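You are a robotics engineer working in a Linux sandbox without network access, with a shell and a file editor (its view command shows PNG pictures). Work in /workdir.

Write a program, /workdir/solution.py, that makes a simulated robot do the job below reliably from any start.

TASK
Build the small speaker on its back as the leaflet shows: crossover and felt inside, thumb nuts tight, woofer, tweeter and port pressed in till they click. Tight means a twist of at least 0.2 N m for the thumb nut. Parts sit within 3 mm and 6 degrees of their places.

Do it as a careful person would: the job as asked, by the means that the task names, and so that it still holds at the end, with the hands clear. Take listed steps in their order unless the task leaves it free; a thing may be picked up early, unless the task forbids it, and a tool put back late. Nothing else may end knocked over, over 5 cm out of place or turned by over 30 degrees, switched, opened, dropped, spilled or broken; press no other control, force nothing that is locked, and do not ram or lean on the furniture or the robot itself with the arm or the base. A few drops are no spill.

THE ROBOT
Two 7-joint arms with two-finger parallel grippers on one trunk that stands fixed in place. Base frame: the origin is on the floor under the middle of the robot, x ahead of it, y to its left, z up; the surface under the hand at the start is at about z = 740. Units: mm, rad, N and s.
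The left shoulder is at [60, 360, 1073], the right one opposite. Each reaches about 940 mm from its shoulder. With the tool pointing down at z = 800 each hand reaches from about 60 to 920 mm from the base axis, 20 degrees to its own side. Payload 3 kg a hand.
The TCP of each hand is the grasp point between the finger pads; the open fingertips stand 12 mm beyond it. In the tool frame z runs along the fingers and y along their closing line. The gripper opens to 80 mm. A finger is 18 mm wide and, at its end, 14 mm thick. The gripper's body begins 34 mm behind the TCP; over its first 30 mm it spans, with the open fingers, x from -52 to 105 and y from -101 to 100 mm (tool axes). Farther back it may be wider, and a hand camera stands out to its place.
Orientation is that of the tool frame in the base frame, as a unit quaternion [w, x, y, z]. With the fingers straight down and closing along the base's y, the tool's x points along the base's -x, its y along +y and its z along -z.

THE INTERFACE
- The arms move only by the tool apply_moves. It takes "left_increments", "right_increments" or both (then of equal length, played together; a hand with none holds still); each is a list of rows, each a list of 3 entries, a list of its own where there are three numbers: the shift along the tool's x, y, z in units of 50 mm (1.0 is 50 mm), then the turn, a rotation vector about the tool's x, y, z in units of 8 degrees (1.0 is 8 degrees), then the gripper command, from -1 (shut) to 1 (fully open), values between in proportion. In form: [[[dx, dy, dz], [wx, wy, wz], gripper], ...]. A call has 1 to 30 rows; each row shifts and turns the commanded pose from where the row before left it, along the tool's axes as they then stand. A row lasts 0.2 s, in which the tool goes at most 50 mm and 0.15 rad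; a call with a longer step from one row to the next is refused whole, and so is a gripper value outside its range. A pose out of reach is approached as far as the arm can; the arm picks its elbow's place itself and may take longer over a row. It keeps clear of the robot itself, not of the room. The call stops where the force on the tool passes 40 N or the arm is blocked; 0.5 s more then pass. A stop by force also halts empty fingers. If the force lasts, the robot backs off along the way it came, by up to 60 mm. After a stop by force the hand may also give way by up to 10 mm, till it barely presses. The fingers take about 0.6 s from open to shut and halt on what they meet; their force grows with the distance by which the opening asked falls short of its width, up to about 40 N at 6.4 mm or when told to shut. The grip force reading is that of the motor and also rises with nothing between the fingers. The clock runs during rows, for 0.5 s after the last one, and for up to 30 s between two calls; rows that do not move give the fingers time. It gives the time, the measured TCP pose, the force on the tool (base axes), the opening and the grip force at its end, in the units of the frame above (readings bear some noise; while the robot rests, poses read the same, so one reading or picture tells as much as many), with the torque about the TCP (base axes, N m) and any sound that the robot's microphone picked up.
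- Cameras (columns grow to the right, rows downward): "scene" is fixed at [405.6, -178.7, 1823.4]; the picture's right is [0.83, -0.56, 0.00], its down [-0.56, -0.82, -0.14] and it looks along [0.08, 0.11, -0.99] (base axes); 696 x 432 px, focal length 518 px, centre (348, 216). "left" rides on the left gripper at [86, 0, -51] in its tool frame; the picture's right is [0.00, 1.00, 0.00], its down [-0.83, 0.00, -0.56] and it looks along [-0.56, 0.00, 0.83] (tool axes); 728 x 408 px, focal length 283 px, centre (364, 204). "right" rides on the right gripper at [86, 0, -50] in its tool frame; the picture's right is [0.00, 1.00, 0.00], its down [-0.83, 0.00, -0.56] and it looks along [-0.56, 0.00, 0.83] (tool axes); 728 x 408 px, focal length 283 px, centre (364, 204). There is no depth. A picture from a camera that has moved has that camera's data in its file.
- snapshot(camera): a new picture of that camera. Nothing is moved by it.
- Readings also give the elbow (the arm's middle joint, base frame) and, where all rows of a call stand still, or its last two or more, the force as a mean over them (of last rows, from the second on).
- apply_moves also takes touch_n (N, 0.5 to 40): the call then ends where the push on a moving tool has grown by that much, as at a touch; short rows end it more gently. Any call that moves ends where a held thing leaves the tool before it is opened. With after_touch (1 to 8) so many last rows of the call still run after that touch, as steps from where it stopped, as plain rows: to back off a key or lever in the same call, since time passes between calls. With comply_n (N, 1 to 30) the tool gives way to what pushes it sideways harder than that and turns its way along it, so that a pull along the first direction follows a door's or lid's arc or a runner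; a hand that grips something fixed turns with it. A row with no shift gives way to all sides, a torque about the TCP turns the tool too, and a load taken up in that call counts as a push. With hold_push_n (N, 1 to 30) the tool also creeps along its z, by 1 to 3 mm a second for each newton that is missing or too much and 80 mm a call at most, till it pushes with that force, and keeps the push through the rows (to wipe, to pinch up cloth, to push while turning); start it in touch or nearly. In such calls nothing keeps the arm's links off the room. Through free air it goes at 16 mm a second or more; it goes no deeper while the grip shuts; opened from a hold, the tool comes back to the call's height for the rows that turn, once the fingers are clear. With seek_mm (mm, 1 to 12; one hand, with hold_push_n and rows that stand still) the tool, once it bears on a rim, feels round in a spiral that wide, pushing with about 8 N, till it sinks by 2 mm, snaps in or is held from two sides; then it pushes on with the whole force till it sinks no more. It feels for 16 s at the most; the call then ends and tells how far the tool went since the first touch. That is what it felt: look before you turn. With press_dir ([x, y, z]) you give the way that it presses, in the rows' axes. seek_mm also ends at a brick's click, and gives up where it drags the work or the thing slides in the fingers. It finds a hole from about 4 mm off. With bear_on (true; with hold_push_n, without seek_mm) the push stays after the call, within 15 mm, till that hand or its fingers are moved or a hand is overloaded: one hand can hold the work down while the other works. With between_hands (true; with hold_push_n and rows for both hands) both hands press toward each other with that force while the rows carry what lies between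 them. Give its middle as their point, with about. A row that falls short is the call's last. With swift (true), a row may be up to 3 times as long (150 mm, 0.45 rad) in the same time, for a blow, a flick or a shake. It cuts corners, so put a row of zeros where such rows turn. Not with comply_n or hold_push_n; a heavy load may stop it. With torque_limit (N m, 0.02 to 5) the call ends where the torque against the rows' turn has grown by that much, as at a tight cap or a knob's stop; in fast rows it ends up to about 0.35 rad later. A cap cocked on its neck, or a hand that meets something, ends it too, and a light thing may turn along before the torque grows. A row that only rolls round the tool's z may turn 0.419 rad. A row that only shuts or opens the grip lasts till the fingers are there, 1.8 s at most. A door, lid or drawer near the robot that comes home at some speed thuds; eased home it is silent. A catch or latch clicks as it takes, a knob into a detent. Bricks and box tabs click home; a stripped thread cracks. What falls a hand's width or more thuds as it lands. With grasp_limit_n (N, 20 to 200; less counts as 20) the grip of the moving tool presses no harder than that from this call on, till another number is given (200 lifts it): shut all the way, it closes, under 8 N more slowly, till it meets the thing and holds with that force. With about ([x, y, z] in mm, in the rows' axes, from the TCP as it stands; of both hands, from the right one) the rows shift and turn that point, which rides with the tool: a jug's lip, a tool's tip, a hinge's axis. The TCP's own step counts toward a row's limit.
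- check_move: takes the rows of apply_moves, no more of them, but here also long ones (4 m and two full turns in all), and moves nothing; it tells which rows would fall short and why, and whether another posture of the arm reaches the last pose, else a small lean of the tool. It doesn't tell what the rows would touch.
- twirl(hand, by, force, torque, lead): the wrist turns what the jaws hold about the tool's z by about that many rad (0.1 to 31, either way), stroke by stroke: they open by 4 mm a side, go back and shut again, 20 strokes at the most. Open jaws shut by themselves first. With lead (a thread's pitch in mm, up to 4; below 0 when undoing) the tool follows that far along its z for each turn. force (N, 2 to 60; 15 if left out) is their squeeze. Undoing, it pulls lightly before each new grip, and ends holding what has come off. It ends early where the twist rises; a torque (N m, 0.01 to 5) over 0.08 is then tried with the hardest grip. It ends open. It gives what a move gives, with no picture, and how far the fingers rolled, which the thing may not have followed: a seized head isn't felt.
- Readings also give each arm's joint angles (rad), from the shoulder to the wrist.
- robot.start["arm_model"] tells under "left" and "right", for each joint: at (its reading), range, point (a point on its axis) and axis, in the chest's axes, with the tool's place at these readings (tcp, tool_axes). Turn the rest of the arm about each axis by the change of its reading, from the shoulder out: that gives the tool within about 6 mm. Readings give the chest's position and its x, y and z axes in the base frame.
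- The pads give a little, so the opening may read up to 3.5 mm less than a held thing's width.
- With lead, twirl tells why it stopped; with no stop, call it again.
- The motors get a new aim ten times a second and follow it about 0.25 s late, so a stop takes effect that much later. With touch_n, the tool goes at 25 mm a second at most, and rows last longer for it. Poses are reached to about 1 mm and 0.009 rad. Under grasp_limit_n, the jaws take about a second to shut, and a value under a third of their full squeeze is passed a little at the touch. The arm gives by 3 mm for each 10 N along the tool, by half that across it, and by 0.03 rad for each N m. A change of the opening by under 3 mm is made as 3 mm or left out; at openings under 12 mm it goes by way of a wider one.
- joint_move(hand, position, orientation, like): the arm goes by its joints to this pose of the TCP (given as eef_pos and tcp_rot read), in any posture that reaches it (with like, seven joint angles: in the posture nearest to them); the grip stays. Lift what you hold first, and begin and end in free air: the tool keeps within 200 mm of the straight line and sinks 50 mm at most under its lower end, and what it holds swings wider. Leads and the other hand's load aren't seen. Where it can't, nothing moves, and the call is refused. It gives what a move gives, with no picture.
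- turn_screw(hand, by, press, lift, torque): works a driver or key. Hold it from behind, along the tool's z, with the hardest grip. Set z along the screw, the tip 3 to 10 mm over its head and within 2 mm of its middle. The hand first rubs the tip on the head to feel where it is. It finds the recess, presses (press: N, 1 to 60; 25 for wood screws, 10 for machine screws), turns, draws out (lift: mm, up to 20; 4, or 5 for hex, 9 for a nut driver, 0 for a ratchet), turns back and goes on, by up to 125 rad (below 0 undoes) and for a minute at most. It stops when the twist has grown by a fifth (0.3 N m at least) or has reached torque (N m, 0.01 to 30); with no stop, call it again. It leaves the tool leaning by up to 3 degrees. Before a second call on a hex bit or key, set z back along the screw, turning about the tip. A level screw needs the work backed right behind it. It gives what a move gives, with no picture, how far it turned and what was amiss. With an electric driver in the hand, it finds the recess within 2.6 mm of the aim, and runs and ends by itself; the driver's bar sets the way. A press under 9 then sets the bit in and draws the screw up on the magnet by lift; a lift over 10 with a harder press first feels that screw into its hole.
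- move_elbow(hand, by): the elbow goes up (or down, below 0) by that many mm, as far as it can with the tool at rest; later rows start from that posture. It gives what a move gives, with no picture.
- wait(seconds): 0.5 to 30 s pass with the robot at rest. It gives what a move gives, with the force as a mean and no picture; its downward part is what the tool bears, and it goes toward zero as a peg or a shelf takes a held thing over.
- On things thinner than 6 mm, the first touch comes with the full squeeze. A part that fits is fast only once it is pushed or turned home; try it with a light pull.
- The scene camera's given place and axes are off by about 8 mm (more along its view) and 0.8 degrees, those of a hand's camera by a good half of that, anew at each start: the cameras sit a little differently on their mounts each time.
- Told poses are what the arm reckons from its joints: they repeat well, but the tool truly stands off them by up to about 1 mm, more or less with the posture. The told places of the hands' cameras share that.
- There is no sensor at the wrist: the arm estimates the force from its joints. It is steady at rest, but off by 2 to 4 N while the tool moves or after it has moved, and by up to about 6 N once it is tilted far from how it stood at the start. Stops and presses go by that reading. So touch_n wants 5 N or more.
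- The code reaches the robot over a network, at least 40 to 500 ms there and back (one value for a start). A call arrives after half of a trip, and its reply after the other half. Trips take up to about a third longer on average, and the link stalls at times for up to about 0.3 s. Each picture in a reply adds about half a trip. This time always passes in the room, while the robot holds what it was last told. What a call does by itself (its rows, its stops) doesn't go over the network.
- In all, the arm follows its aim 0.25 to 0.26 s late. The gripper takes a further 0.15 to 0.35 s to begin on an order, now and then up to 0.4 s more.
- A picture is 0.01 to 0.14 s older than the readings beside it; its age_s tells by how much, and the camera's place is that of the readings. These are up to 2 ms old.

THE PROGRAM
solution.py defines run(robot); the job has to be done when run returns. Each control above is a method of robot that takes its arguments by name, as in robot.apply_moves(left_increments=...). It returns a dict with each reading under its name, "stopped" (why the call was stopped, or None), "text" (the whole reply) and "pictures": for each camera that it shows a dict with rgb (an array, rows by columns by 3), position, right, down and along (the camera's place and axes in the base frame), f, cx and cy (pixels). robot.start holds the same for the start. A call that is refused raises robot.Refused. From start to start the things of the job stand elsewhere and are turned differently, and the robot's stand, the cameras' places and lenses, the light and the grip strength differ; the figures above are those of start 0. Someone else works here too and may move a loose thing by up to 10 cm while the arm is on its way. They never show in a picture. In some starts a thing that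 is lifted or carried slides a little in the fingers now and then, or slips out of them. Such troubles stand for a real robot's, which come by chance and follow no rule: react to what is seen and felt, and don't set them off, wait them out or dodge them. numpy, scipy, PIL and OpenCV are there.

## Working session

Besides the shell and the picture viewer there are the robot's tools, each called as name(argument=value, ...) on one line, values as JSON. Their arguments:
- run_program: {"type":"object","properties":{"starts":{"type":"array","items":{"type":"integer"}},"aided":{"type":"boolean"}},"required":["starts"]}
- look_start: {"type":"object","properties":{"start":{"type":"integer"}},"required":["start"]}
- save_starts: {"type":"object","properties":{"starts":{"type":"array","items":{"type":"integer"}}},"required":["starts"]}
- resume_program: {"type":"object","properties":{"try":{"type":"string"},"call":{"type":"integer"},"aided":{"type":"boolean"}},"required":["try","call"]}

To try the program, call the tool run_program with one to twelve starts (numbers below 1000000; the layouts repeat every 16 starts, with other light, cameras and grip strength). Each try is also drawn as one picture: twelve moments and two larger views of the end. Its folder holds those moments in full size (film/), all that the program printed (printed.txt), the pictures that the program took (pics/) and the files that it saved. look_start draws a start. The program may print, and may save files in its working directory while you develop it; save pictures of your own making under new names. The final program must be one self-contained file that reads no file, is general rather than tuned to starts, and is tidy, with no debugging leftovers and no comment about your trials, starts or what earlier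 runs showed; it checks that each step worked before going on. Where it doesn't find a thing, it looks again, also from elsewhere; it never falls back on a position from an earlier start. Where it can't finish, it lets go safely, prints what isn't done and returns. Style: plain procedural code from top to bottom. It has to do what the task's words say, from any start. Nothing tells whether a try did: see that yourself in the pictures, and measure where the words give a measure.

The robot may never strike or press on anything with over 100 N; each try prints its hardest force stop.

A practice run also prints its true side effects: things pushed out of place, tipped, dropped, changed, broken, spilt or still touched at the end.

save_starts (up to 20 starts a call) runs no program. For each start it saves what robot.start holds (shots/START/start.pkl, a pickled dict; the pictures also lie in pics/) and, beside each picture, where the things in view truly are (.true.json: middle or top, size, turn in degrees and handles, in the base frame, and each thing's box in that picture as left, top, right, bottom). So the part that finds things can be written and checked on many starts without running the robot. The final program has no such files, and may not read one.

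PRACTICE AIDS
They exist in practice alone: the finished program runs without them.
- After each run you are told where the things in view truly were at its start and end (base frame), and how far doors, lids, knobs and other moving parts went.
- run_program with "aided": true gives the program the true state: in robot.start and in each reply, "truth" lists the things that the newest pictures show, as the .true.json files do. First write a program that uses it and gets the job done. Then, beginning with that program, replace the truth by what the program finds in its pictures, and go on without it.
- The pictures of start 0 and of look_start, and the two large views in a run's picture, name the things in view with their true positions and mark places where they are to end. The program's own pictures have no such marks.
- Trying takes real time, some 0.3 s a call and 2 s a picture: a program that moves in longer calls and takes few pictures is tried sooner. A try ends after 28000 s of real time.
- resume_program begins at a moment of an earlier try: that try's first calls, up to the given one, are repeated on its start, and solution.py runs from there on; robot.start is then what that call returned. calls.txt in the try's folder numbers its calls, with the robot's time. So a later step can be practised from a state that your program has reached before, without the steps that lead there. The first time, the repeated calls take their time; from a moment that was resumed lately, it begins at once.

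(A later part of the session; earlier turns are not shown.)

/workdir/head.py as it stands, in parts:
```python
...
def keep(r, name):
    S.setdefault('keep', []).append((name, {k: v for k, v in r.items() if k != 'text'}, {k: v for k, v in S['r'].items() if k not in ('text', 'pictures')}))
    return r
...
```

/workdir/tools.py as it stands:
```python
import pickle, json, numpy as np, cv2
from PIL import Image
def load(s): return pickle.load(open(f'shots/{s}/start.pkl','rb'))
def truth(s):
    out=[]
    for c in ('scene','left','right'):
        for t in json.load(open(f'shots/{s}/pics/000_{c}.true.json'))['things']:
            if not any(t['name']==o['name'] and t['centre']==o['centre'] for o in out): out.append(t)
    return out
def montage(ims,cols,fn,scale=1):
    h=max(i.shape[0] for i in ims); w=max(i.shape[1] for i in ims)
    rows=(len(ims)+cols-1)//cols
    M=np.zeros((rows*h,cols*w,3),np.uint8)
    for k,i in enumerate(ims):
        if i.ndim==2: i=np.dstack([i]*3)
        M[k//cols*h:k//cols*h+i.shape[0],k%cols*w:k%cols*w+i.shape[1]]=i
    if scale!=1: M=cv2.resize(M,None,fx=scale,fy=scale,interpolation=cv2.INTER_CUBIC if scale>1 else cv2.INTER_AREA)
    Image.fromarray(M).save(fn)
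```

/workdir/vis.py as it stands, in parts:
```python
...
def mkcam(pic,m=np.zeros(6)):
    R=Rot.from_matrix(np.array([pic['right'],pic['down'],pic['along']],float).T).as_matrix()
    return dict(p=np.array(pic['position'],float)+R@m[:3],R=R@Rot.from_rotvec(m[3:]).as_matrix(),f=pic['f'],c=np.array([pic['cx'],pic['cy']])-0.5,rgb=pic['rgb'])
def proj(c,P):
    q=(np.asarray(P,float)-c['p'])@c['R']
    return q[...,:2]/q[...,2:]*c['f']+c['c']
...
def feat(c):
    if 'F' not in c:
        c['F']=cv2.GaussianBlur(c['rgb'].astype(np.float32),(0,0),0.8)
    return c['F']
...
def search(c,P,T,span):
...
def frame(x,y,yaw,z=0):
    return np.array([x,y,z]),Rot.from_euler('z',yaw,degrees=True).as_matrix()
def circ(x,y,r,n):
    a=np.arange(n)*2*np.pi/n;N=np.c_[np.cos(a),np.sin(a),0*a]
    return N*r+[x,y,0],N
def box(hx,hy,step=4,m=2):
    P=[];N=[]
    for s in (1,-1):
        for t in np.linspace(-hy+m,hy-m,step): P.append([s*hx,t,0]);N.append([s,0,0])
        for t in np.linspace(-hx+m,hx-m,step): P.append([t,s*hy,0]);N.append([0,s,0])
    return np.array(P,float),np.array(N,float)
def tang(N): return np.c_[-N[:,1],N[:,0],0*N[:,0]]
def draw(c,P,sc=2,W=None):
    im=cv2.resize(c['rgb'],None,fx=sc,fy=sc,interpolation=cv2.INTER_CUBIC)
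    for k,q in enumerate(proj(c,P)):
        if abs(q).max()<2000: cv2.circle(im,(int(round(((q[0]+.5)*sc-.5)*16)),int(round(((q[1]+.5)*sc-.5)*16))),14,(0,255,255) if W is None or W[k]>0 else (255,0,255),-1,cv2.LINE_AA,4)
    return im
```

View /workdir/tmp/m0.png

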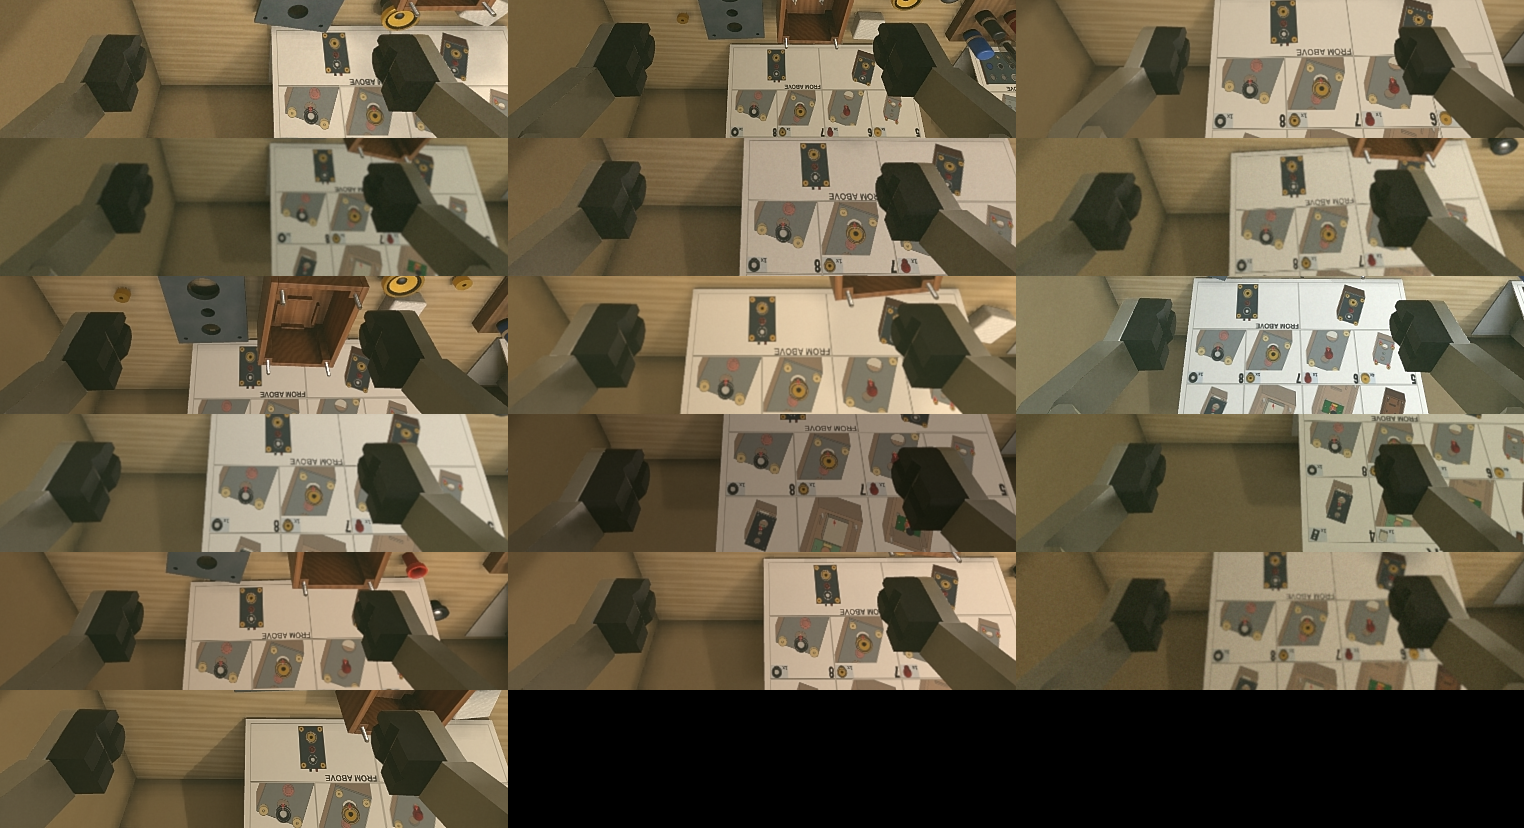

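```bash
cd /workdir; python3 -c "
from tools import *; from vis import *
for run in ('005','006'):
  K=pickle.load(open('runs/%s_start0/keep.pkl'%run,'rb'))
  for n,r,st in K:
    for h,p in r['pictures'].items():
        if h=='scene': continue
        q=st[h+'_tcp_rot'];R=Rot.from_quat([q[1],q[2],q[3],q[0]]).as_matrix()
        c=mkcam(p)
        print(h,R.T@(c['p']-st[h+'_eef_pos']),np.degrees(Rot.from_matrix(R.T@c['R']).as_euler('zyx')),st[h+'_eef_pos'],p['position'],p['age_s'])
K=pickle.load(open('runs/006_start0/keep.pkl','rb'))
ims=[r['pictures']['right']['rgb'][295:408,x:x+150] for (n,r,_),x in zip(K[:2],(115,160))]
ims=[(255*(i/255.)**.5).astype(np.uint8) for i in ims]
montage(ims,2,'tmp/m0.png',6)
"
```

```text
right [ 86.    -0.4  -50.56] [ 89.95 -34.15  -0.14] [567.7, -170.0, 968.5] [ 481.9 -170.2 1019.4] 0.036
right [ 86.51  -0.2  -51.8 ] [ 90.04 -34.1   -0.05] [615.0, -232.1, 951.7] [ 571.7 -307.4 1002.9] 0.04
right [ 85.31   0.   -50.87] [ 89.92 -34.11  -0.12] [650.5, -169.9, 946.4] [ 618.9 -224.1 1023.4] 0.022
right [ 86.3   -0.85 -51.02] [ 89.9  -34.08  -0.02] [653.0, -169.5, 935.3] [ 589.4 -169.5 1012.8] 0.022
right [ 86.36   0.02 -50.91] [ 90.03 -34.16   0.03] [640.4, -158.8, 945.6] [ 595.2 -105.4 1017.4] 0.033
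right [ 85.78  -0.2  -50.87] [ 89.97 -34.21   0.04] [580.1, -86.6, 943.8] [519.5 -15.8 979.3] 0.024
right [ 86.05  -0.47 -50.87] [ 90.13 -34.05   0.09] [496.7, -169.8, 935.0] [ 398.5 -170.2  953.7] 0.048
left [ 85.9    0.2  -49.67] [ 90.02 -34.01   0.06] [567.1, 150.7, 969.6] [ 481.1  150.9 1019.1] 0.043
left [ 85.82   0.33 -50.03] [ 90.   -34.19   0.2 ] [614.6, 210.8, 950.7] [ 572.5  285.6 1000.7] 0.039
left [ 85.64   0.18 -49.57] [ 90.1  -34.18   0.15] [650.2, 149.2, 946.4] [ 618.5  203.8 1022.6] 0.021
left [ 85.76   0.47 -49.97] [ 90.12 -34.05   0.1 ] [653.0, 149.0, 936.0] [ 589.4  149.6 1012.2] 0.045
left [ 86.07   0.14 -49.99] [ 90.06 -34.14  -0.04] [640.8, 138.8, 944.9] [ 595.8   85.1 1015.6] 0.025
left [ 86.16  -0.08 -49.72] [ 89.98 -34.09  -0.16] [580.8, 68.1, 942.8] [520.1  -3.1 976.6] 0.022
left [ 86.24   0.42 -49.86] [ 89.98 -33.96   0.09] [496.5, 149.4, 935.8] [398.4 149.5 953.1] 0.033
right [ 86.2   -0.23 -50.73] [ 90.1  -34.1    0.09] [430.0, -250.1, 900.5] [ 343.9 -250.5  951.4] 0.021
right [ 86.3   -0.23 -50.73] [ 90.1  -34.11   0.09] [430.1, -250.1, 900.5] [ 343.9 -250.5  951.4] 0.046
right [ 86.3   -0.23 -50.73] [ 90.11 -34.1    0.09] [430.1, -250.1, 900.5] [ 343.9 -250.5  951.4] 0.028
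right [ 86.3   -0.23 -50.73] [ 90.1  -34.11   0.09] [430.1, -250.1, 900.5] [ 343.9 -250.5  951.4] 0.043
right [ 86.3   -0.23 -50.73] [ 90.11 -34.1    0.09] [430.1, -250.1, 900.5] [ 343.9 -250.5  951.4] 0.034
left [ 87.12  -0.36 -50.47] [ 89.92 -34.2   -0.02] [430.3, 120.3, 949.8] [430.  215.  915.6] 0.026
left [ 87.08  -0.06 -50.11] [ 89.92 -34.2   -0.01] [430.1, 120.3, 949.9] [430.1 214.7 915.5] 0.049
left [ 86.94  -0.06 -50.1 ] [ 89.92 -34.2   -0.  ] [430.1, 120.3, 949.8] [430.1 214.6 915.5] 0.03
left [ 86.8   -0.16 -50.09] [ 89.92 -34.2   -0.01] [430.2, 120.4, 949.8] [430.1 214.6 915.6] 0.028
left [ 86.93  -0.25 -50.05] [ 89.89 -34.28   0.06] [430.2, 120.3, 949.8] [430.  214.6 915.6] 0.019
```

View /workdir/tmp/m0.png

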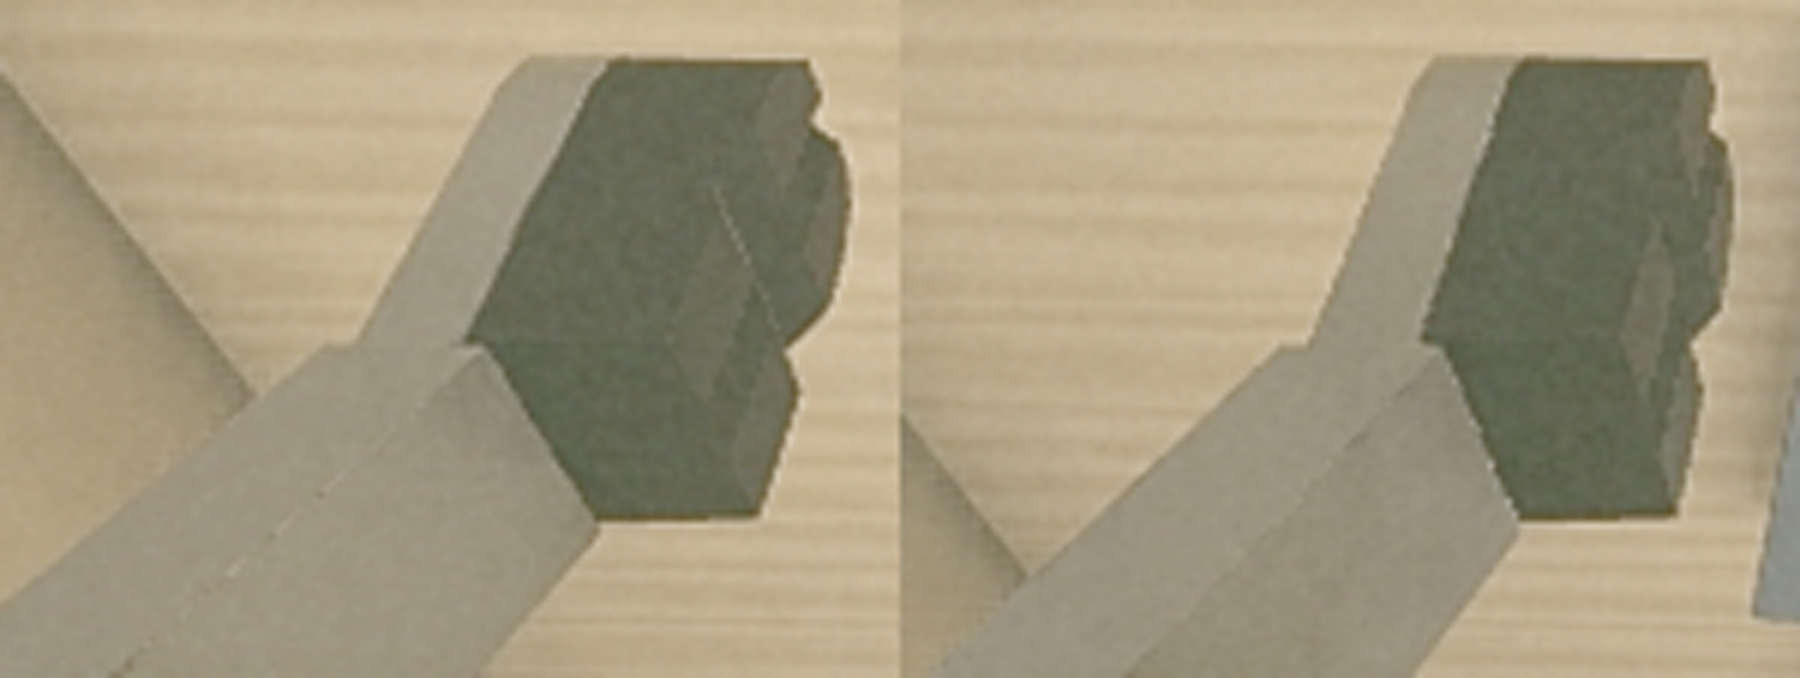

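```bash
cd /workdir; cat > tmp/fitf.py <<'E'
import sys; sys.path.insert(0,'.')
from vis import *; from tools import *
t=np.radians(34.12)
RN=np.array([[0,1,0],[-np.cos(t),0,-np.sin(t)],[-np.sin(t),0,np.cos(t)]]).T
TN=np.array([86.1,0,-50.3])
def tcam(rgb,m):
    D=Rot.from_rotvec(m[3:]*.005).as_matrix()
    return dict(p=D@(TN+m[:3]),R=D@RN,f=283.1,c=np.array([363.5,203.5]),rgb=rgb)
# a, zt, zb, yA, yC, yD, yE, yG, yH
d0=np.array([8.75,12,-6.5,9.5,9.5,8.5,8.5,14,14])
def model(d,w):
    a,zt,zb,yA,yC,yD,yE,yG,yH=d
    segs=[((a,2,zt),(a,8.5,zt),5),((a,yA,zt),(a,yC,zb),9),((a,yD,zb),(-a,yE,zb),7),((-a,8,zb),(-a,2,zb),5),((a,yG,zt-2),(a,yH,zb),7)]
    P=[];T=[];K=[]
    for s in (1,-1):
        for k,(p,q,n) in enumerate(segs):
            p=(np.array(p)+[0,w/2,0])*[1,s,1];q=(np.array(q)+[0,w/2,0])*[1,s,1]
            for u in np.linspace(.15,.85,n): P.append(p+(q-p)*u);T.append((q-p)/np.linalg.norm(q-p));K.append(k)
    return np.array(P),np.array(T),np.array(K)
import vis
vis.finger_mask=lambda uv: np.zeros(len(uv),bool)
def coarse(rgb,w):
    g=np.log(cv2.GaussianBlur(rgb.astype(np.float32).mean(2),(0,0),1.2)+10)
    gx=cv2.Sobel(g,-1,1,0);gy=cv2.Sobel(g,-1,0,1)
    P,T,K=model(d0,w);c=tcam(rgb,np.zeros(6));P=P[K<4];T=T[K<4]
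    uv=proj(c,P);t=proj(c,P+T*.1)-uv;n=np.c_[-t[:,1],t[:,0]];n/=np.linalg.norm(n,axis=1,keepdims=True)
    mid=proj(c,np.c_[0*P[:,0]+8.75,np.sign(P[:,1])*(w/2+4),0*P[:,0]-4]);n*=np.sign(((uv-mid)*n).sum(1))[:,None]
    r=np.arange(-12,12.1,.6);G=np.stack(np.meshgrid(r,r,r),-1).reshape(-1,3)
    U=np.round(proj(c,P[None]-G[:,None])).astype(int);u=np.clip(U[...,0],0,727);v=np.clip(U[...,1],0,407)
    sc=np.clip(gx[v,u]*n[:,0]+gy[v,u]*n[:,1],-1,1).mean(1)
    return G[sc.argmax()],sc.max()
K=pickle.load(open('runs/006_start0/keep.pkl','rb'))
obs=[(0,r['pictures']['right']['rgb'],w) for (n,r,_),w in zip(K[:3],(80,50,25))]+[(0,K[3][1]['pictures']['right']['rgb'],0)]
for s in range(16):
    for j,h in enumerate(('right','left')): obs.append((2*s+j,load(s)['pictures'][h]['rgb'],80))
M=np.zeros((32,6))
for k,rgb,w in obs[4:]:
    M[k,:3],sc=coarse(rgb,w)
x=np.r_[d0,M.ravel()];nd=len(d0)
FE=[feat(tcam(rgb,np.zeros(6))) for k,rgb,w in obs]
from scipy.sparse import lil_matrix
for span in (4,3,2,1.5,1.5):
    O=[]
    for (k,rgb,w),F in zip(obs,FE):
        c=tcam(rgb,x[nd+6*k:][:6]);c['F']=F;O.append(search(c,*model(x[:nd],w)[:2],span))
    def res(x):
        MM={w:model(x[:nd],w)[0] for w in (0,25,50,80)}
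        return np.concatenate([((proj(tcam(rgb,x[nd+6*k:][:6]),MM[w])-o[0])*o[1]).sum(1)*o[2] for (k,rgb,w),o in zip(obs,O)]+[(x[nd:].reshape(-1,6)*[.03,.03,.03,.3,.3,.3]).ravel(),[(x[1]-12)*20]])
    r=least_squares(res,x,loss='cauchy',f_scale=.5,max_nfev=8);x=r.x
    print(x[:nd],np.sqrt(np.mean(r.fun**2)))
M=x[nd:].reshape(-1,6);print(M[:8]);print(M[0::2].mean(0),M[1::2].mean(0),M.std(0))
print('start0 right, camera-frame offset',RN.T@(tcam(None,M[0])['p']-[86.1,-.2,-50.8]),Rot.from_matrix(RN.T@tcam(None,M[0])['R']).as_rotvec()/.002)
print('start0 left, camera-frame offset',RN.T@(tcam(None,M[1])['p']-[86.1,.1,-49.8]),Rot.from_matrix(RN.T@tcam(None,M[1])['R']).as_rotvec()/.002)
e=r.fun[:len(obs)*66].reshape(len(obs),66);print(np.sqrt((e**2).mean(1)))
montage([draw(tcam(rgb,M[k]),model(x[:nd],w)[0],3,o[2])[840:1224,450:900] for (k,rgb,w),o in list(zip(obs,O))[4::4]],4,'tmp/m0.png')
E
python3 tmp/fitf.py
```

```text
[ 8.76 12.1  -6.53  9.37  9.64  8.6   8.51 14.24 14.4 ] 0.9303266089827342
[ 8.47 12.26 -6.72  9.44  9.72  8.38  8.32 14.34 14.52] 0.6751380363537781
[ 8.16 12.28 -6.94  9.33  9.61  7.98  7.92 14.21 14.39] 0.43460389923004417
[ 8.16 11.95 -7.31  9.36  9.6   7.99  7.92 14.22 14.4 ] 0.3189626387401083
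[ 8.16 12.   -7.27  9.36  9.61  7.99  7.93 14.22 14.41] 0.3175708306677644
[[-0.19 -1.87  1.66  0.11  0.24  0.31]
 [-3.31 -1.27 -1.11  0.69 -0.31 -0.62]
 [-0.58 -0.81 -2.62 -0.16 -0.77 -0.48]
 [ 0.32  1.18 -0.73 -0.01  1.25 -0.28]
 [ 6.6  -8.53 -6.67  0.59 -1.03  0.97]
 [ 2.65  4.72 -7.98 -0.85  1.14 -0.26]
 [ 3.71 -1.67 -5.25 -1.05 -0.53 -1.03]
 [ 0.05  4.66 -1.71  0.38 -0.1   0.06]]
[-0.98 -0.69 -0.17 -0.24 -0.26 -0.11] [ 0.35  0.63 -3.72 -0.08  0.3   0.  ] [4.15 3.14 3.83 0.85 0.72 0.8 ]
start0 right, camera-frame offset [-1.51 -0.95  1.84] [ 0.61 -0.66  0.5 ]
start0 left, camera-frame offset [-1.45  3.51  0.58] [-0.78 -0.56 -2.24]
[0.35 0.26 0.44 0.24 0.36 0.22 0.22 0.46 0.3  0.2  0.38 0.25 0.29 0.29 0.38 0.31 0.35 0.2  0.35 0.28 0.36 0.48 0.27 0.31 0.21 0.43 0.37 0.27 0.32
 0.56 0.25 0.22 0.33 0.35 0.16 0.27]
```

View /workdir/tmp/m0.png

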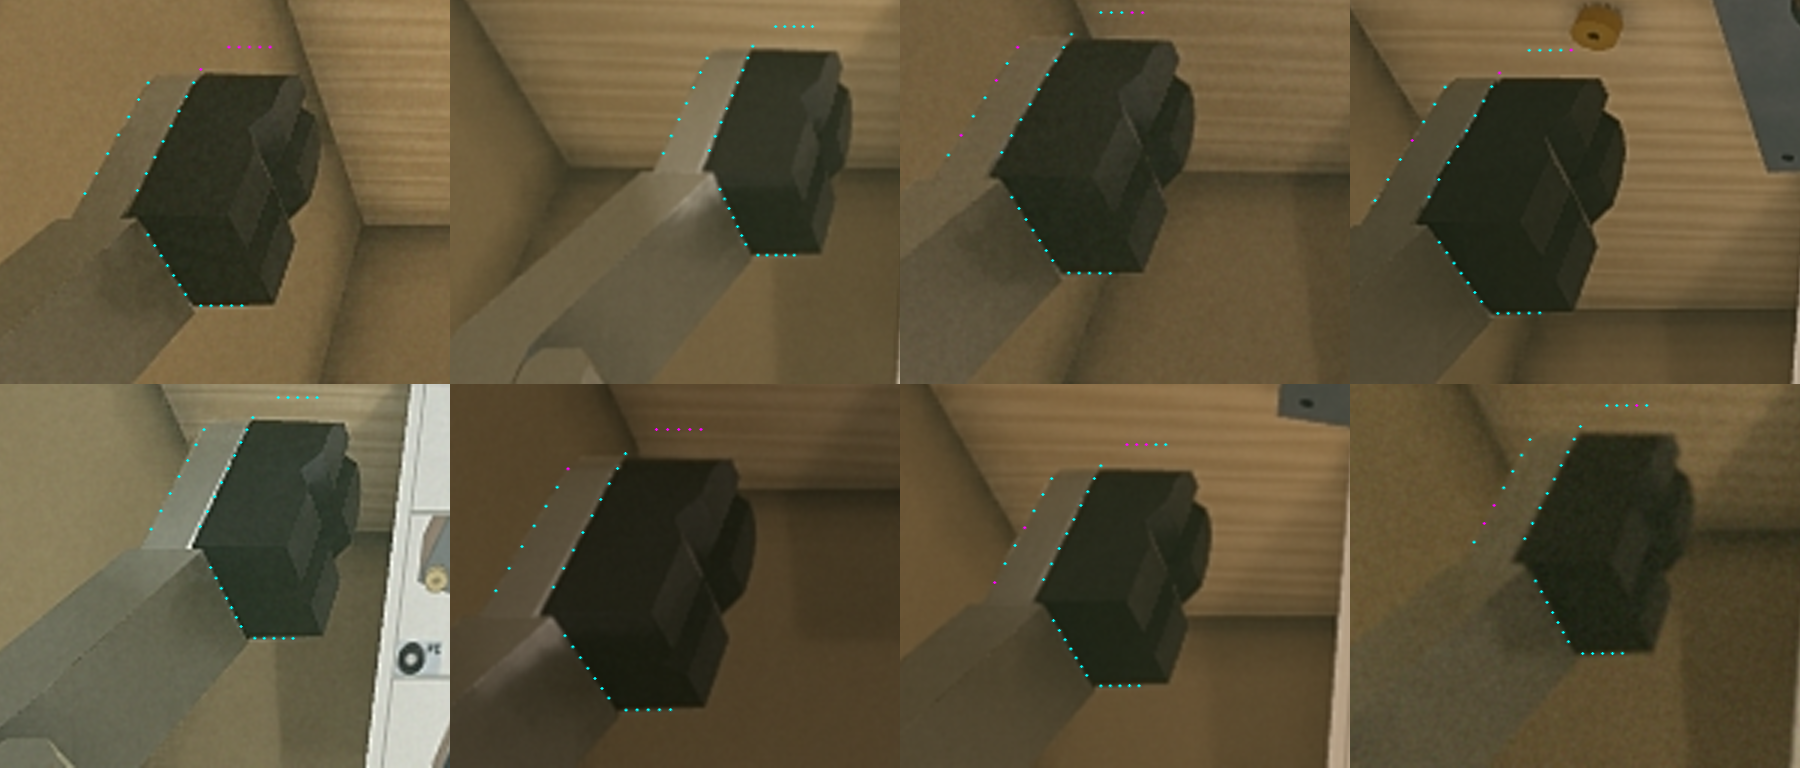

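```bash
cd /workdir; sed -i 's/d0=np.array(\[8.75,12,-6.5,9.5,9.5,8.5,8.5,14,14\])/d0=np.array([8.2,8,-7.3,9.4,9.6,8,8,14.2,14.4])/; s/\[(x\[1\]-12)\*20\]/[(x[1]-8)*.01]/' tmp/fitf.py; python3 tmp/fitf.py
```

```text
[ 8.37  8.16 -7.32  9.4   9.52  8.15  8.08 14.21 14.32] 0.719589304149127
[ 8.26  8.23 -7.4   9.46  9.57  8.08  8.02 14.29 14.38] 0.4723287532029966
[ 8.16  8.28 -7.46  9.47  9.58  7.99  7.93 14.32 14.38] 0.292028706118396
[ 8.13 10.41 -5.34  9.44  9.56  7.95  7.88 14.29 14.34] 0.2579306362682429
[ 8.13 10.42 -5.34  9.45  9.56  7.95  7.89 14.29 14.35] 0.2564918316311515
[[-0.26 -1.86  3.62  0.08  0.59  0.44]
 [-3.29 -1.27  0.89  0.71 -0.58 -0.49]
 [-0.6  -0.75 -0.65  0.08 -0.64  0.09]
 [ 0.25  1.17  1.25 -0.07  0.97 -0.45]
 [ 6.51 -8.63 -4.67  0.15 -1.1  -0.07]
 [ 2.6   4.66 -5.97 -1.    0.98 -0.63]
 [ 3.7  -1.62 -3.25 -0.74 -1.56 -0.34]
 [ 0.06  4.5   0.25 -0.18 -0.05 -1.34]]
[-1.04 -0.67  1.8  -0.16 -0.14  0.1 ] [ 0.3   0.56 -1.74 -0.29  0.2  -0.49] [4.14 3.14 3.82 0.77 0.67 0.94]
start0 right, camera-frame offset [-1.46 -1.85  3.42] [ 1.47 -0.79  0.81]
start0 left, camera-frame offset [-1.39  2.26  2.28] [-1.45 -0.79 -2.02]
[0.19 0.33 0.22 0.33 0.2  0.32 0.15 0.29 0.17 0.21 0.28 0.33 0.23 0.25 0.23 0.24 0.22 0.21 0.25 0.2  0.23 0.39 0.18 0.26 0.17 0.38 0.2  0.2  0.26
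 0.36 0.21 0.27 0.29 0.32 0.27 0.31]
```

```bash
cd /workdir; cat > head.py <<'E'
import pickle
import numpy as np
import cv2
from scipy.spatial.transform import Rotation as Rot

DOWN = np.diag([-1.0, 1.0, -1.0])
SHOULDER = {'left': np.array([60., 360, 1073]), 'right': np.array([60., -360, 1073])}
S = {}
AT = {}
GAP = {'left': 80.0, 'right': 80.0}

def turn(v): return Rot.from_rotvec(np.radians(v)).as_matrix()
def axes(q): return turn([q[5], -q[4], 0]) @ turn([0, 0, q[3]]) @ DOWN
def as_pose(p, R, near):
    z = R[:, 2]
    lean = z[:2] / max(np.hypot(*z[:2]), 1e-9) * np.degrees(np.arctan2(np.hypot(*z[:2]), -z[2]))
    M = turn([lean[1], -lean[0], 0]).T @ R @ DOWN
    yaw = np.degrees(np.arctan2(M[1, 0], M[0, 0]))
    return np.r_[p, near + (yaw - near + 180) % 360 - 180, lean]
def measured(h):
    r = S['r']; q = r[h + '_tcp_rot']
    return as_pose(r[h + '_eef_pos'], Rot.from_quat([q[1], q[2], q[3], q[0]]).as_matrix(), AT[h][3] if h in AT else 0)
def begin(robot):
    S['robot'] = robot; S['r'] = robot.start
    for h in SHOULDER: AT[h] = measured(h)
def call(name, **kw):
    r = getattr(S['robot'], name)(**kw); S['r'] = r
    return r
def stretch(h, q):
    z = axes(q)[:, 2]; f = q[:3] - 207 * z - SHOULDER[h]; a = f @ z
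    return np.hypot(a, np.sqrt(f @ f - a * a) - 88)
def pose(p, yaw=0, lean=(0, 0)): return np.r_[p, yaw, lean].astype(float)
def go(h, *path, gap=None, step=45.0, quiet=False, **kw):
    if gap is not None: GAP[h] = gap
    rows = []; a = AT[h]
    for b in path:
        d = b - a
        n = max(1, int(np.ceil(max(np.linalg.norm(d[:3]) / step, (abs(d[3]) + np.hypot(d[4], d[5])) / 8))))
        for i in range(n):
            R0, R1 = axes(a + d * i / n), axes(a + d * (i + 1) / n)
            rows.append([(R0.T @ d[:3] / n / 50).tolist(), (np.degrees(Rot.from_matrix(R0.T @ R1).as_rotvec()) / 8).tolist(), GAP[h] / 40 - 1])
        a = b
    for i in range(0, len(rows), 30):
        r = call('apply_moves', **{h + '_increments': rows[i:i + 30]}, **kw)
        if r['stopped']: break
    AT[h] = np.array(a, float)
    m = measured(h)
    if not quiet or r['stopped']: print('go', h, np.round(a, 1), 'err', np.round(m - a, 1), r['stopped'], 'F', r[h + '_force'], 'w', r[h + '_grip_width'], 't', r['clock'], 'elb', r[h + '_elbow'], [l for l in r['text'].split('\n') if not l.startswith(('left', 'right', 'chest', 'clock', 'truth'))])
    if r['stopped'] or np.linalg.norm(m[:3] - a[:3]) > 3: AT[h] = m
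    return r
def grip(h, w, n=1, **kw):
    GAP[h] = w
    r = call('apply_moves', **{h + '_increments': [[[0, 0, 0], [0, 0, 0], w / 40 - 1]] * n}, **kw)
    print('grip', h, w, r[h + '_grip_width'], r[h + '_finger_force'], r['stopped'], r['clock'], r[h + '_force'], [l for l in r['text'].split('\n') if not l.startswith(('left', 'right', 'chest', 'clock', 'truth'))])
    return r
def shot(h, name):
    r = S['robot'].snapshot(camera=h)
    S.setdefault('keep', []).append(dict(name=name, hand=h, pic=r['pictures'][h], truth=r.get('truth'), at=AT.get(h), read=measured(h) if h in AT else None, gap=S['r'].get(h + '_grip_width')))
    return r
def dump(): pickle.dump(S['keep'], open('keep.pkl', 'wb'))
E
cat head.py > solution.py; cat >> solution.py <<'E'

def run(robot):
    begin(robot)
    T = []
    def see(h, name):
        for t in shot(h, name)['truth']:
            if not any(o['name'] == t['name'] and np.linalg.norm(np.array(o['centre']) - t['centre']) < 3 for o in T): T.append(t)
    go('right', pose([440, -330, 1060]))
    for p in ([430, 130, 1040], [720, 130, 1040]):
        go('left', pose(p)); see('left', 'survey')
    go('left', pose([400, 400, 1080]))
    see('scene', 'scene')
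    for p in ([440, -320, 1040], [430, -60, 1040], [720, -60, 1040], [720, -320, 1040]):
        go('right', pose(p)); see('right', 'survey')
    get = lambda n: [t for t in T if t['name'] == n]
    def inreach(h, q):
        q = q.copy()
        while stretch(h, q) > 700: q[:2] += (SHOULDER[h][:2] - q[:2]) / np.linalg.norm(SHOULDER[h][:2] - q[:2]) * 3
        return q
    b = np.array(get('baffle board')[0]['centre']); c = np.array(get('speaker cabinet')[0]['centre'])
    lx = get('leaflet')[0]['centre'][0] - 97
    for yaw in (-90, 0, 90, 180):
        go('right', pose([min(b[0], lx - 70), max(b[1], -370), 890], yaw), quiet=True); see('right', 'baffle')
    for dx, yaw in ((-20, 0), (30, 0), (-60, 0)):
        go('right', inreach('right', pose([c[0] + dx, c[1], 935], yaw)), quiet=True); see('right', 'cabinet')
    parts = [t for t in T if t['name'] in ('crossover board', 'felt block', 'woofer', 'tweeter', 'port tube', 'thumb nut')]
    for h in ('right', 'left'):
        for t in parts:
            p = np.array(t['centre'])
            if (p[1] < 40) != (h == 'right'): continue
            for dx in ((40, -25) if t['name'] != 'thumb nut' else (10,)):
                go(h, inreach(h, pose([min(p[0] + dx, lx - 10), max(p[1], -400), 875])), quiet=True); see(h, t['name'])
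        go(h, pose([450, -330 if h == 'right' else 330, 1060]))
    S['keep'].append(dict(name='all', truth=T))
    dump()
E
```

```text
(no output)
```

run_program(starts=[16,17], aided=true)

```text
start 16: the program ran to its end; ended at 84 s after 59 calls; force stops 0; side effects: none; picture: runs/007_start16/film.png
truly, at the start (base frame, mm): speaker cabinet middle [621.0, -91.0, 789.0], turned -89.0 degrees; crossover board middle [608.0, 63.0, 754.0], turned 95.0 degrees; felt block middle [777.0, 33.0, 753.0], turned -25.0 degrees; baffle board middle [713.0, -260.0, 766.0], turned -102.0 degrees; woofer middle [779.0, -109.0, 759.0], turned -8.0 degrees; tweeter middle [688.0, 144.0, 752.0], turned -95.0 degrees; port tube middle [375.0, 70.0, 758.0], turned 104.0 degrees; thumb nut middle [699.0, 57.0, 747.0], turned 177.0 degrees; thumb nut middle [491.0, -257.0, 747.0], turned -178.0 degrees; thumb nut middle [478.0, -179.0, 747.0], turned -108.0 degrees; thumb nut middle [566.0, -258.0, 747.0], turned 108.0 degrees; baffle rest middle [692.0, -255.0, 751.0], turned -102.0 degrees; lamp lens middle [572.0, 234.0, 754.0], turned -90.0 degrees; short glass valve middle [641.0, 305.0, 788.0], turned -90.0 degrees; control knob middle [572.0, 281.0, 754.0], turned -90.0 degrees; metal valve middle [703.0, 245.0, 779.0], turned -90.0 degrees
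truly, at the end (base frame, mm): speaker cabinet middle [621.0, -91.0, 789.0], turned -89.0 degrees; crossover board middle [608.0, 63.0, 754.0], turned 95.0 degrees; felt block middle [777.0, 33.0, 753.0], turned -25.0 degrees; baffle board middle [713.0, -260.0, 766.0], turned -102.0 degrees; woofer middle [779.0, -109.0, 759.0], turned -8.0 degrees; tweeter middle [688.0, 144.0, 752.0], turned -95.0 degrees; port tube middle [375.0, 70.0, 758.0], turned 104.0 degrees; thumb nut middle [699.0, 57.0, 747.0], turned 177.0 degrees; thumb nut middle [491.0, -257.0, 747.0], turned -178.0 degrees; thumb nut middle [478.0, -179.0, 747.0], turned -108.0 degrees; thumb nut middle [566.0, -258.0, 747.0], turned 108.0 degrees; control knob middle [572.0, 328.0, 754.0], turned -90.0 degrees; short glass valve middle [641.0, 305.0, 788.0], turned -90.0 degrees; control knob middle [572.0, 375.0, 754.0], turned -90.0 degrees; control knob middle [572.0, 281.0, 754.0], turned -90.0 degrees; lamp lens middle [572.0, 234.0, 754.0], turned -90.0 degrees
go right [ 440. -330. 1060.    0.    0.    0.] err [ 0.5  0.  -0.7  0.   0.3 -0.1] None F [0.3, -3.2, -2.4] w 80.0 t 1.6 elb [-20.9, -356.1, 1389.1] []
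go left [ 430.  130. 1040.    0.    0.    0.] err [ 0.2  0.5  0.   0.   0.1 -0.1] None F [1.1, 1.4, 0.8] w 80.0 t 2.9 elb [40.9, 357.1, 1399.2] []
go left [ 720.  130. 1040.    0.    0.    0.] err [ 0.1  0.5 -0.2  0.  -0.2  0. ] None F [-1.2, 0.3, 0.8] w 80.0 t 5.5 elb [273.0, 290.2, 1310.0] []
go left [ 400.  400. 1080.    0.    0.    0.] err [ 1.1 -0.5 -0.1  0.   0.   0. ] None F [-0.4, 0.2, 0.5] w 80.0 t 9.5 elb [-70.0, 385.0, 1370.9] []
go right [ 440. -320. 1040.    0.    0.    0.] err [-0.4 -0.5  0.7 -0.1  0.   0. ] None F [-0.3, -3.6, 0.5] w 80.0 t 10.9 elb [-12.1, -356.2, 1391.0] []
go right [ 430.  -60. 1040.    0.    0.    0.] err [-0.1 -0.5 -0.1  0.   0.   0. ] None F [-2.3, 0.3, -0.1] w 80.0 t 14.1 elb [62.9, -323.1, 1397.0] []
go right [ 720.  -60. 1040.    0.    0.    0.] err [-0.1 -0.5  0.8  0.   0.   0. ] None F [-1.5, -0.9, -1.3] w 80.0 t 17.4 elb [297.1, -285.0, 1285.1] []
go right [ 720. -320. 1040.    0.    0.    0.] err [-0.9  0.7  0.   0.   0.   0. ] None F [-0.5, -0.8, 2.0] w 80.0 t 20.6 elb [251.0, -366.9, 1337.1] []
go right [ 713. -260.  890.  180.    0.    0.] err [ 0.4  4.2  4.4 -9.2  0.5 -0.4] stopped in row 12 (right hand): the arm was blocked (forearm on something outside); the commanded pose is now the measured one F [-2.6, -1.5, -0.5] w 80.0 t 36.8 elb [307.9, -427.2, 1275.1] ['the right forearm leant on something, up to 36 N', 'hardest press of base, trunk or arm so far: 35 N', 'stops so far: 1', 'stopped in row 12 (right hand): the arm was blocked (forearm on something outside); the commanded pose is now the measured one']
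go right [ 450. -330. 1060.    0.    0.    0.] err [ 0.3  0.8 -0.5  0.3  0.2  0. ] None F [-1.3, -2.3, 0.7] w 80.0 t 62.0 elb [-12.1, -320.0, 1389.1] ['hardest press of base, trunk or arm so far: 35 N', 'stops so far: 1']
go left [ 450.  330. 1060.    0.    0.    0.] err [-0.3  0.2  0.   0.   0.1 -0.1] None F [0.1, -0.3, -0.6] w 80.0 t 83.5 elb [-9.0, 371.0, 1392.0] ['hardest press of base, trunk or arm so far: 35 N', 'stops so far: 1']

start 17: the program ran to its end; ended at 81 s after 59 calls; force stops 0; side effects: none; picture: runs/007_start17/film.png
truly, at the start (base frame, mm): speaker cabinet middle [725.0, -220.0, 789.0], turned -91.0 degrees; crossover board middle [500.0, -131.0, 754.0], turned -111.0 degrees; felt block middle [848.0, -83.0, 753.0], turned -93.0 degrees; baffle board middle [773.0, -375.0, 766.0], turned -87.0 degrees; woofer middle [741.0, -36.0, 759.0], turned 60.0 degrees; tweeter middle [744.0, 56.0, 752.0], turned 80.0 degrees; port tube middle [592.0, 65.0, 758.0], turned 73.0 degrees; thumb nut middle [881.0, 53.0, 747.0], turned 37.0 degrees; thumb nut middle [577.0, -182.0, 747.0], turned -57.0 degrees; thumb nut middle [830.0, -485.0, 747.0], turned -113.0 degrees; thumb nut middle [536.0, -281.0, 747.0], turned -15.0 degrees; short glass valve middle [741.0, 205.0, 788.0], turned -90.0 degrees; lamp lens middle [672.0, 134.0, 754.0], turned -90.0 degrees; control knob middle [672.0, 181.0, 754.0], turned -90.0 degrees; control knob middle [672.0, 228.0, 754.0], turned -90.0 degrees; metal valve middle [803.0, 145.0, 779.0], turned -90.0 degrees
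truly, at the end (base frame, mm): speaker cabinet middle [725.0, -220.0, 789.0], turned -91.0 degrees; crossover board middle [500.0, -131.0, 754.0], turned -111.0 degrees; felt block middle [848.0, -83.0, 753.0], turned -93.0 degrees; baffle board middle [773.0, -375.0, 766.0], turned -87.0 degrees; woofer middle [741.0, -36.0, 759.0], turned 60.0 degrees; tweeter middle [744.0, 56.0, 752.0], turned 80.0 degrees; port tube middle [592.0, 65.0, 758.0], turned 73.0 degrees; thumb nut middle [881.0, 53.0, 747.0], turned 37.0 degrees; thumb nut middle [577.0, -182.0, 747.0], turned -57.0 degrees; thumb nut middle [830.0, -485.0, 747.0], turned -113.0 degrees; thumb nut middle [536.0, -281.0, 747.0], turned -15.0 degrees; control knob middle [672.0, 275.0, 754.0], turned -90.0 degrees; control knob middle [672.0, 228.0, 754.0], turned -90.0 degrees; control knob middle [672.0, 181.0, 754.0], turned -90.0 degrees; short glass valve middle [741.0, 205.0, 788.0], turned -90.0 degrees; lamp lens middle [672.0, 134.0, 754.0], turned -90.0 degrees
go right [ 440. -330. 1060.    0.    0.    0.] err [ 0.  -0.3 -0.8  0.1  0.3 -0.1] None F [-0.3, 0.3, -0.3] w 80.1 t 1.3 elb [-22.1, -355.1, 1389.0] []
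go left [ 430.  130. 1040.    0.    0.    0.] err [-0.3 -0.2  0.1  0.   0.1  0.1] None F [2.1, -0.1, -0.5] w 80.1 t 3.3 elb [39.0, 353.2, 1399.1] []
go left [ 720.  130. 1040.    0.    0.    0.] err [-0.2 -0.2  0.1  0.  -0.2  0.1] None F [0.3, -1.1, 0.6] w 80.1 t 5.8 elb [275.1, 293.8, 1310.1] []
go left [ 400.  400. 1080.    0.    0.    0.] err [ 0.1 -0.4  0.3  0.   0.   0. ] None F [0.2, 0.3, 0.1] w 80.1 t 9.2 elb [-71.1, 371.9, 1372.0] []
go right [ 440. -320. 1040.    0.    0.    0.] err [ 0.2 -0.2  0.2  0.   0.   0. ] None F [-1.0, 1.0, -0.4] w 80.1 t 10.6 elb [-12.1, -353.9, 1392.1] []
go right [ 430.  -60. 1040.    0.    0.    0.] err [ 0.4  0.3 -0.3  0.   0.  -0.2] None F [-0.7, 0.7, 0.0] w 80.1 t 13.0 elb [64.0, -322.0, 1397.0] []
go right [ 720.  -60. 1040.    0.    0.    0.] err [-0.3 -1.  -0.5  0.1 -0.2 -0. ] None F [-0.7, -0.7, 0.3] w 80.1 t 15.6 elb [298.0, -286.2, 1283.9] []
go right [ 720. -320. 1040.    0.    0.    0.] err [-0.2  0.7  0.2  0.1  0.   0. ] None F [-0.8, 0.9, 0.5] w 80.1 t 18.7 elb [252.0, -367.1, 1337.0] []
go right [ 450. -330. 1060.    0.    0.    0.] err [-0.7  0.3  0.3  0.3  0.2 -0.5] None F [-0.9, 1.9, 1.2] w 80.1 t 66.7 elb [-13.0, -313.2, 1388.1] []
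go left [ 450.  330. 1060.    0.    0.    0.] err [ 1.2 -0.3  0.   0.  -0.1  0.1] None F [0.8, -1.3, 0.4] w 80.1 t 81.2 elb [-7.2, 367.2, 1392.9] []
```

```bash
cd /workdir; cat > per.py <<'E'
import numpy as np
import cv2
from scipy.optimize import least_squares
from scipy.spatial.transform import Rotation as Rot
def turn(v): return Rot.from_rotvec(np.radians(v)).as_matrix()
CAM_AT = {'left': np.array([86.1, 0.1, -49.8]), 'right': np.array([86.1, -0.2, -50.8])}
CAM_AXES = turn([0, -34.12, 0]) @ turn([0, 0, 90])
MOUNT = {}
def project(cam, P):
    q = (P - cam['p']) @ cam['R']
    return q[..., :2] / np.maximum(q[..., 2:], 1.0) * cam['f'] + cam['c']
def sample(img, uv):
    uv = np.asarray(uv, np.float32); flat = uv.reshape(-1, 2); n = len(flat)
    flat = np.resize(flat, (-(-n // 1024), 1024, 2))
    out = cv2.remap(img, flat, None, cv2.INTER_LINEAR, borderMode=cv2.BORDER_REPLICATE)
    return out.reshape((-1,) + img.shape[2:])[:n].reshape(uv.shape[:-1] + img.shape[2:])
def smooth(rgb): return cv2.GaussianBlur(rgb.astype(np.float32), (0, 0), 0.8)
def normals(cam, P, T):
    uv = project(cam, P); t = project(cam, P + 0.1 * T) - uv
    t /= np.linalg.norm(t, axis=-1, keepdims=True) + 1e-9
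    return uv, t, t[..., ::-1] * [-1, 1]
def nearest_edges(cam, P, T, span):
    uv, t, n = normals(cam, P, T)
    s = np.arange(-span - 1, span + 1.01, 0.25)
    line = uv[:, None] + n[:, None] * s[:, None]
    prof = sum(sample(cam['img'], line + k * t[:, None]) for k in (-1, 0, 1)) / 3
    g = np.linalg.norm(prof[:, 6:] - prof[:, :-6], axis=2)
    i = g[:, 1:-1].argmax(1) + 1; k = np.arange(len(P))
    a, b, c = g[k, i - 1], g[k, i], g[k, i + 1]
    off = s[i + 3] + np.clip((a - c) / np.minimum(a - 2 * b + c, -1e-6), -1, 1) / 8
    ok = (b >= a) & (b >= c) & (b > 5)
    if 'open' in cam: ok &= sample(cam['open'], uv) > 0.99
    return uv + n * off[:, None], n, ok * np.minimum(b / 20, 1)
def tip_edges(gap):
    segs = [((8.13, 2, 10.4), (8.13, 8.5, 10.4), 6), ((8.13, 9.45, 10.4), (8.13, 9.56, -5.35), 9), ((8.13, 7.95, -5.35), (-8.13, 7.9, -5.35), 8), ((-8.13, 8, -5.35), (-8.13, 2, -5.35), 6)]
    P = np.vstack([np.add(a, np.outer(np.linspace(0.15, 0.85, n), np.subtract(b, a))) for a, b, n in segs]) + [0, gap / 2, 0]
    T = np.vstack([[np.subtract(b, a)] * n for a, b, n in segs]) / 10
    return np.vstack([P, P * [1, -1, 1]]), np.vstack([T, -T * [1, -1, 1]])
def mounted(h, m, pic):
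    D = turn(m[3:])
    return dict(p=D @ (CAM_AT[h] + m[:3]), R=D @ CAM_AXES, f=pic['f'], c=np.array([pic['cx'], pic['cy']]) - 0.5)
def calibrate(h, pics, gap=80):
    img = np.mean([smooth(p['rgb']) for p in pics], 0)
    P, T = tip_edges(gap)
    cam = mounted(h, np.zeros(6), pics[0])
    n = normals(cam, P, T)[2]
    g = np.log(cv2.GaussianBlur(img.mean(2), (0, 0), 1) + 10)
    grad = np.dstack([cv2.Sobel(g, -1, 1, 0), cv2.Sobel(g, -1, 0, 1)])
    r = np.arange(-15, 15.1, 0.75)
    shifts = np.stack(np.meshgrid(r, r, r), -1).reshape(-1, 1, 3)
    score = np.clip((sample(grad, project(cam, P - shifts)) * n).sum(2), -1, 1).mean(1)
    m = np.r_[shifts[score.argmax(), 0], 0, 0, 0]
    for span in (3, 2, 1.5):
        uv, n, w = nearest_edges(dict(mounted(h, m, pics[0]), img=img), P, T, span)
        miss = lambda m: np.r_[((project(mounted(h, m, pics[0]), P) - uv) * n).sum(1) * w, m[3:] * 1.5]
        r = least_squares(miss, m, loss='cauchy', f_scale=0.5); m = r.x
    MOUNT[h] = m
    return m, score.max(), score.min(), np.sqrt(np.mean(r.fun ** 2))
def camera(h, pic):
    R = Rot.from_matrix(np.array([pic['right'], pic['down'], pic['along']]).T).as_matrix()
    cam = dict(p=np.array(pic['position'], float), R=R, f=pic['f'], c=np.array([pic['cx'], pic['cy']]) - 0.5, rgb=pic['rgb'], img=smooth(pic['rgb']))
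    if h in CAM_AT:
        Rt = R @ CAM_AXES.T; pt = cam['p'] - Rt @ CAM_AT[h]
        own = mounted(h, MOUNT[h], pic)
        cam.update(p=pt + Rt @ own['p'], R=Rt @ own['R'], tcp=pt, tool=Rt)
    return cam
E
cat > tmp/t1.py <<'E'
import sys; sys.path.insert(0,'.')
from vis import *; from tools import *; import per; from head import as_pose
def bmodel(x,c):
    parts=[box(62,98,25)]
    for a,y,r,n in [(0,-44,24.6,48),(0,13,12,24),(0,58.3,16.6,32)]:
        P,N=circ(a,y,r,n);parts.append((P,-N))
    P=np.vstack([p[0] for p in parts]);N=np.vstack([p[1] for p in parts])
    o,R=frame(x[0],x[1],x[3],x[2]);P=P@R.T+o;N=N@R.T
    return P,N
for run in sys.argv[1:]:
    K=pickle.load(open(run+'/keep.pkl','rb'));T={t['name']:t for t in K[-1]['truth']};K=K[:-1]
    for h in ('left','right'): print(h,per.calibrate(h,[k['pic'] for k in K if k['hand']==h and k['name']=='survey']))
    D=[]
    for k in K:
        if k['hand']=='scene':continue
        c=per.camera(k['hand'],k['pic']);q=as_pose(c['tcp'],c['tool'],k['at'][3]);D.append(np.r_[q-k['at'],k['read']-k['at'],q-k['read']])
    print('sd cam-cmd, read-cmd, cam-read\n',np.std(D,0).reshape(3,6),'\n',np.mean(D,0).reshape(3,6))
    b=T['baffle board'];print(b['centre'],b['yaw'])
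    for k in K:
        if k['name']!='baffle':continue
        c=per.camera('right',k['pic']);x=np.r_[b['centre'][:2],771,b['yaw']].astype(float)
        for span in (8,5,3,2,1.5):
            P,N=bmodel(x,c);dz=np.outer(((c['p']-P)*N).sum(1)>0,[0,0,-9]);uv,n,w=search(c,P+dz,tang(N),span)
            r=least_squares(lambda x:((proj(c,bmodel(x,c)[0]+dz)-uv)*n).sum(1)*w,x,loss='cauchy',f_scale=.5);x=r.x
        print(k['at'][3],x,np.median(abs(r.fun[w>0])))
E
python3 tmp/t1.py runs/007_start16 runs/007_start17
```

```text
left (array([15.1 , -6.94, 13.57,  0.38,  0.05, -0.07]), np.float64(0.3206303744585792), np.float64(-0.9951566396350165), np.float64(0.28346496729140486))
right (array([-14.85,   3.34, -12.02,   0.26,   0.05,  -0.07]), np.float64(0.24019269271966012), np.float64(-0.9687242427487517), np.float64(0.22294697219239923))
sd cam-cmd, read-cmd, cam-read
 [[0.42 0.58 0.47 0.18 0.08 0.11]
 [0.44 0.56 0.52 0.2  0.13 0.12]
 [0.25 0.41 0.25 0.08 0.12 0.06]] 
 [[-0.38  0.61  0.2   0.15 -0.01 -0.11]
 [-0.19  0.34  0.19  0.09 -0.01 -0.1 ]
 [-0.19  0.27  0.01  0.06 -0.   -0.01]]
[713.0, -260.0, 766.0] -102.0
-90.0 [ 709.25 -260.05  773.21 -102.05] 0.0692585366124577
0.0 [ 713.33 -259.21  773.73 -102.25] 0.09778579027409932
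90.0 [ 716.45 -259.09  774.44 -102.24] 0.1336615181736016
170.8247486964213 [ 716.06 -257.41  771.86 -102.19] 0.22625358579849758
left (array([  2.64, -12.57,  -9.34,   0.01,   0.02,  -0.87]), np.float64(0.2552966514763116), np.float64(-0.9118095336583516), np.float64(0.5003445845794829))
right (array([-12.15,   3.63, -15.72,   2.24,  -0.04,   2.94]), np.float64(0.22372521938519235), np.float64(-0.9651870328542629), np.float64(0.8174842979981146))
sd cam-cmd, read-cmd, cam-read
 [[0.53 0.66 0.88 0.1  0.09 0.1 ]
 [0.58 0.73 0.66 0.15 0.15 0.11]
 [0.37 0.51 0.51 0.08 0.12 0.07]] 
 [[-0.21 -0.56  0.49 -0.06  0.05  0.04]
 [-0.03 -0.67  0.32 -0.1  -0.    0.02]
 [-0.19  0.11  0.17  0.04  0.06  0.02]]
[773.0, -375.0, 766.0] -87.0
-90.0 [ 776.26 -379.95  765.94  -81.  ] 0.40284063856982055
0.0 [ 766.97 -374.71  788.12  -89.93] 0.149343410605926
90.0 [ 779.07 -379.5   770.06  -90.02] 0.24431035761008618
180.0 [ 778.03 -373.32  778.39  -87.18] 0.2775283496577802
```

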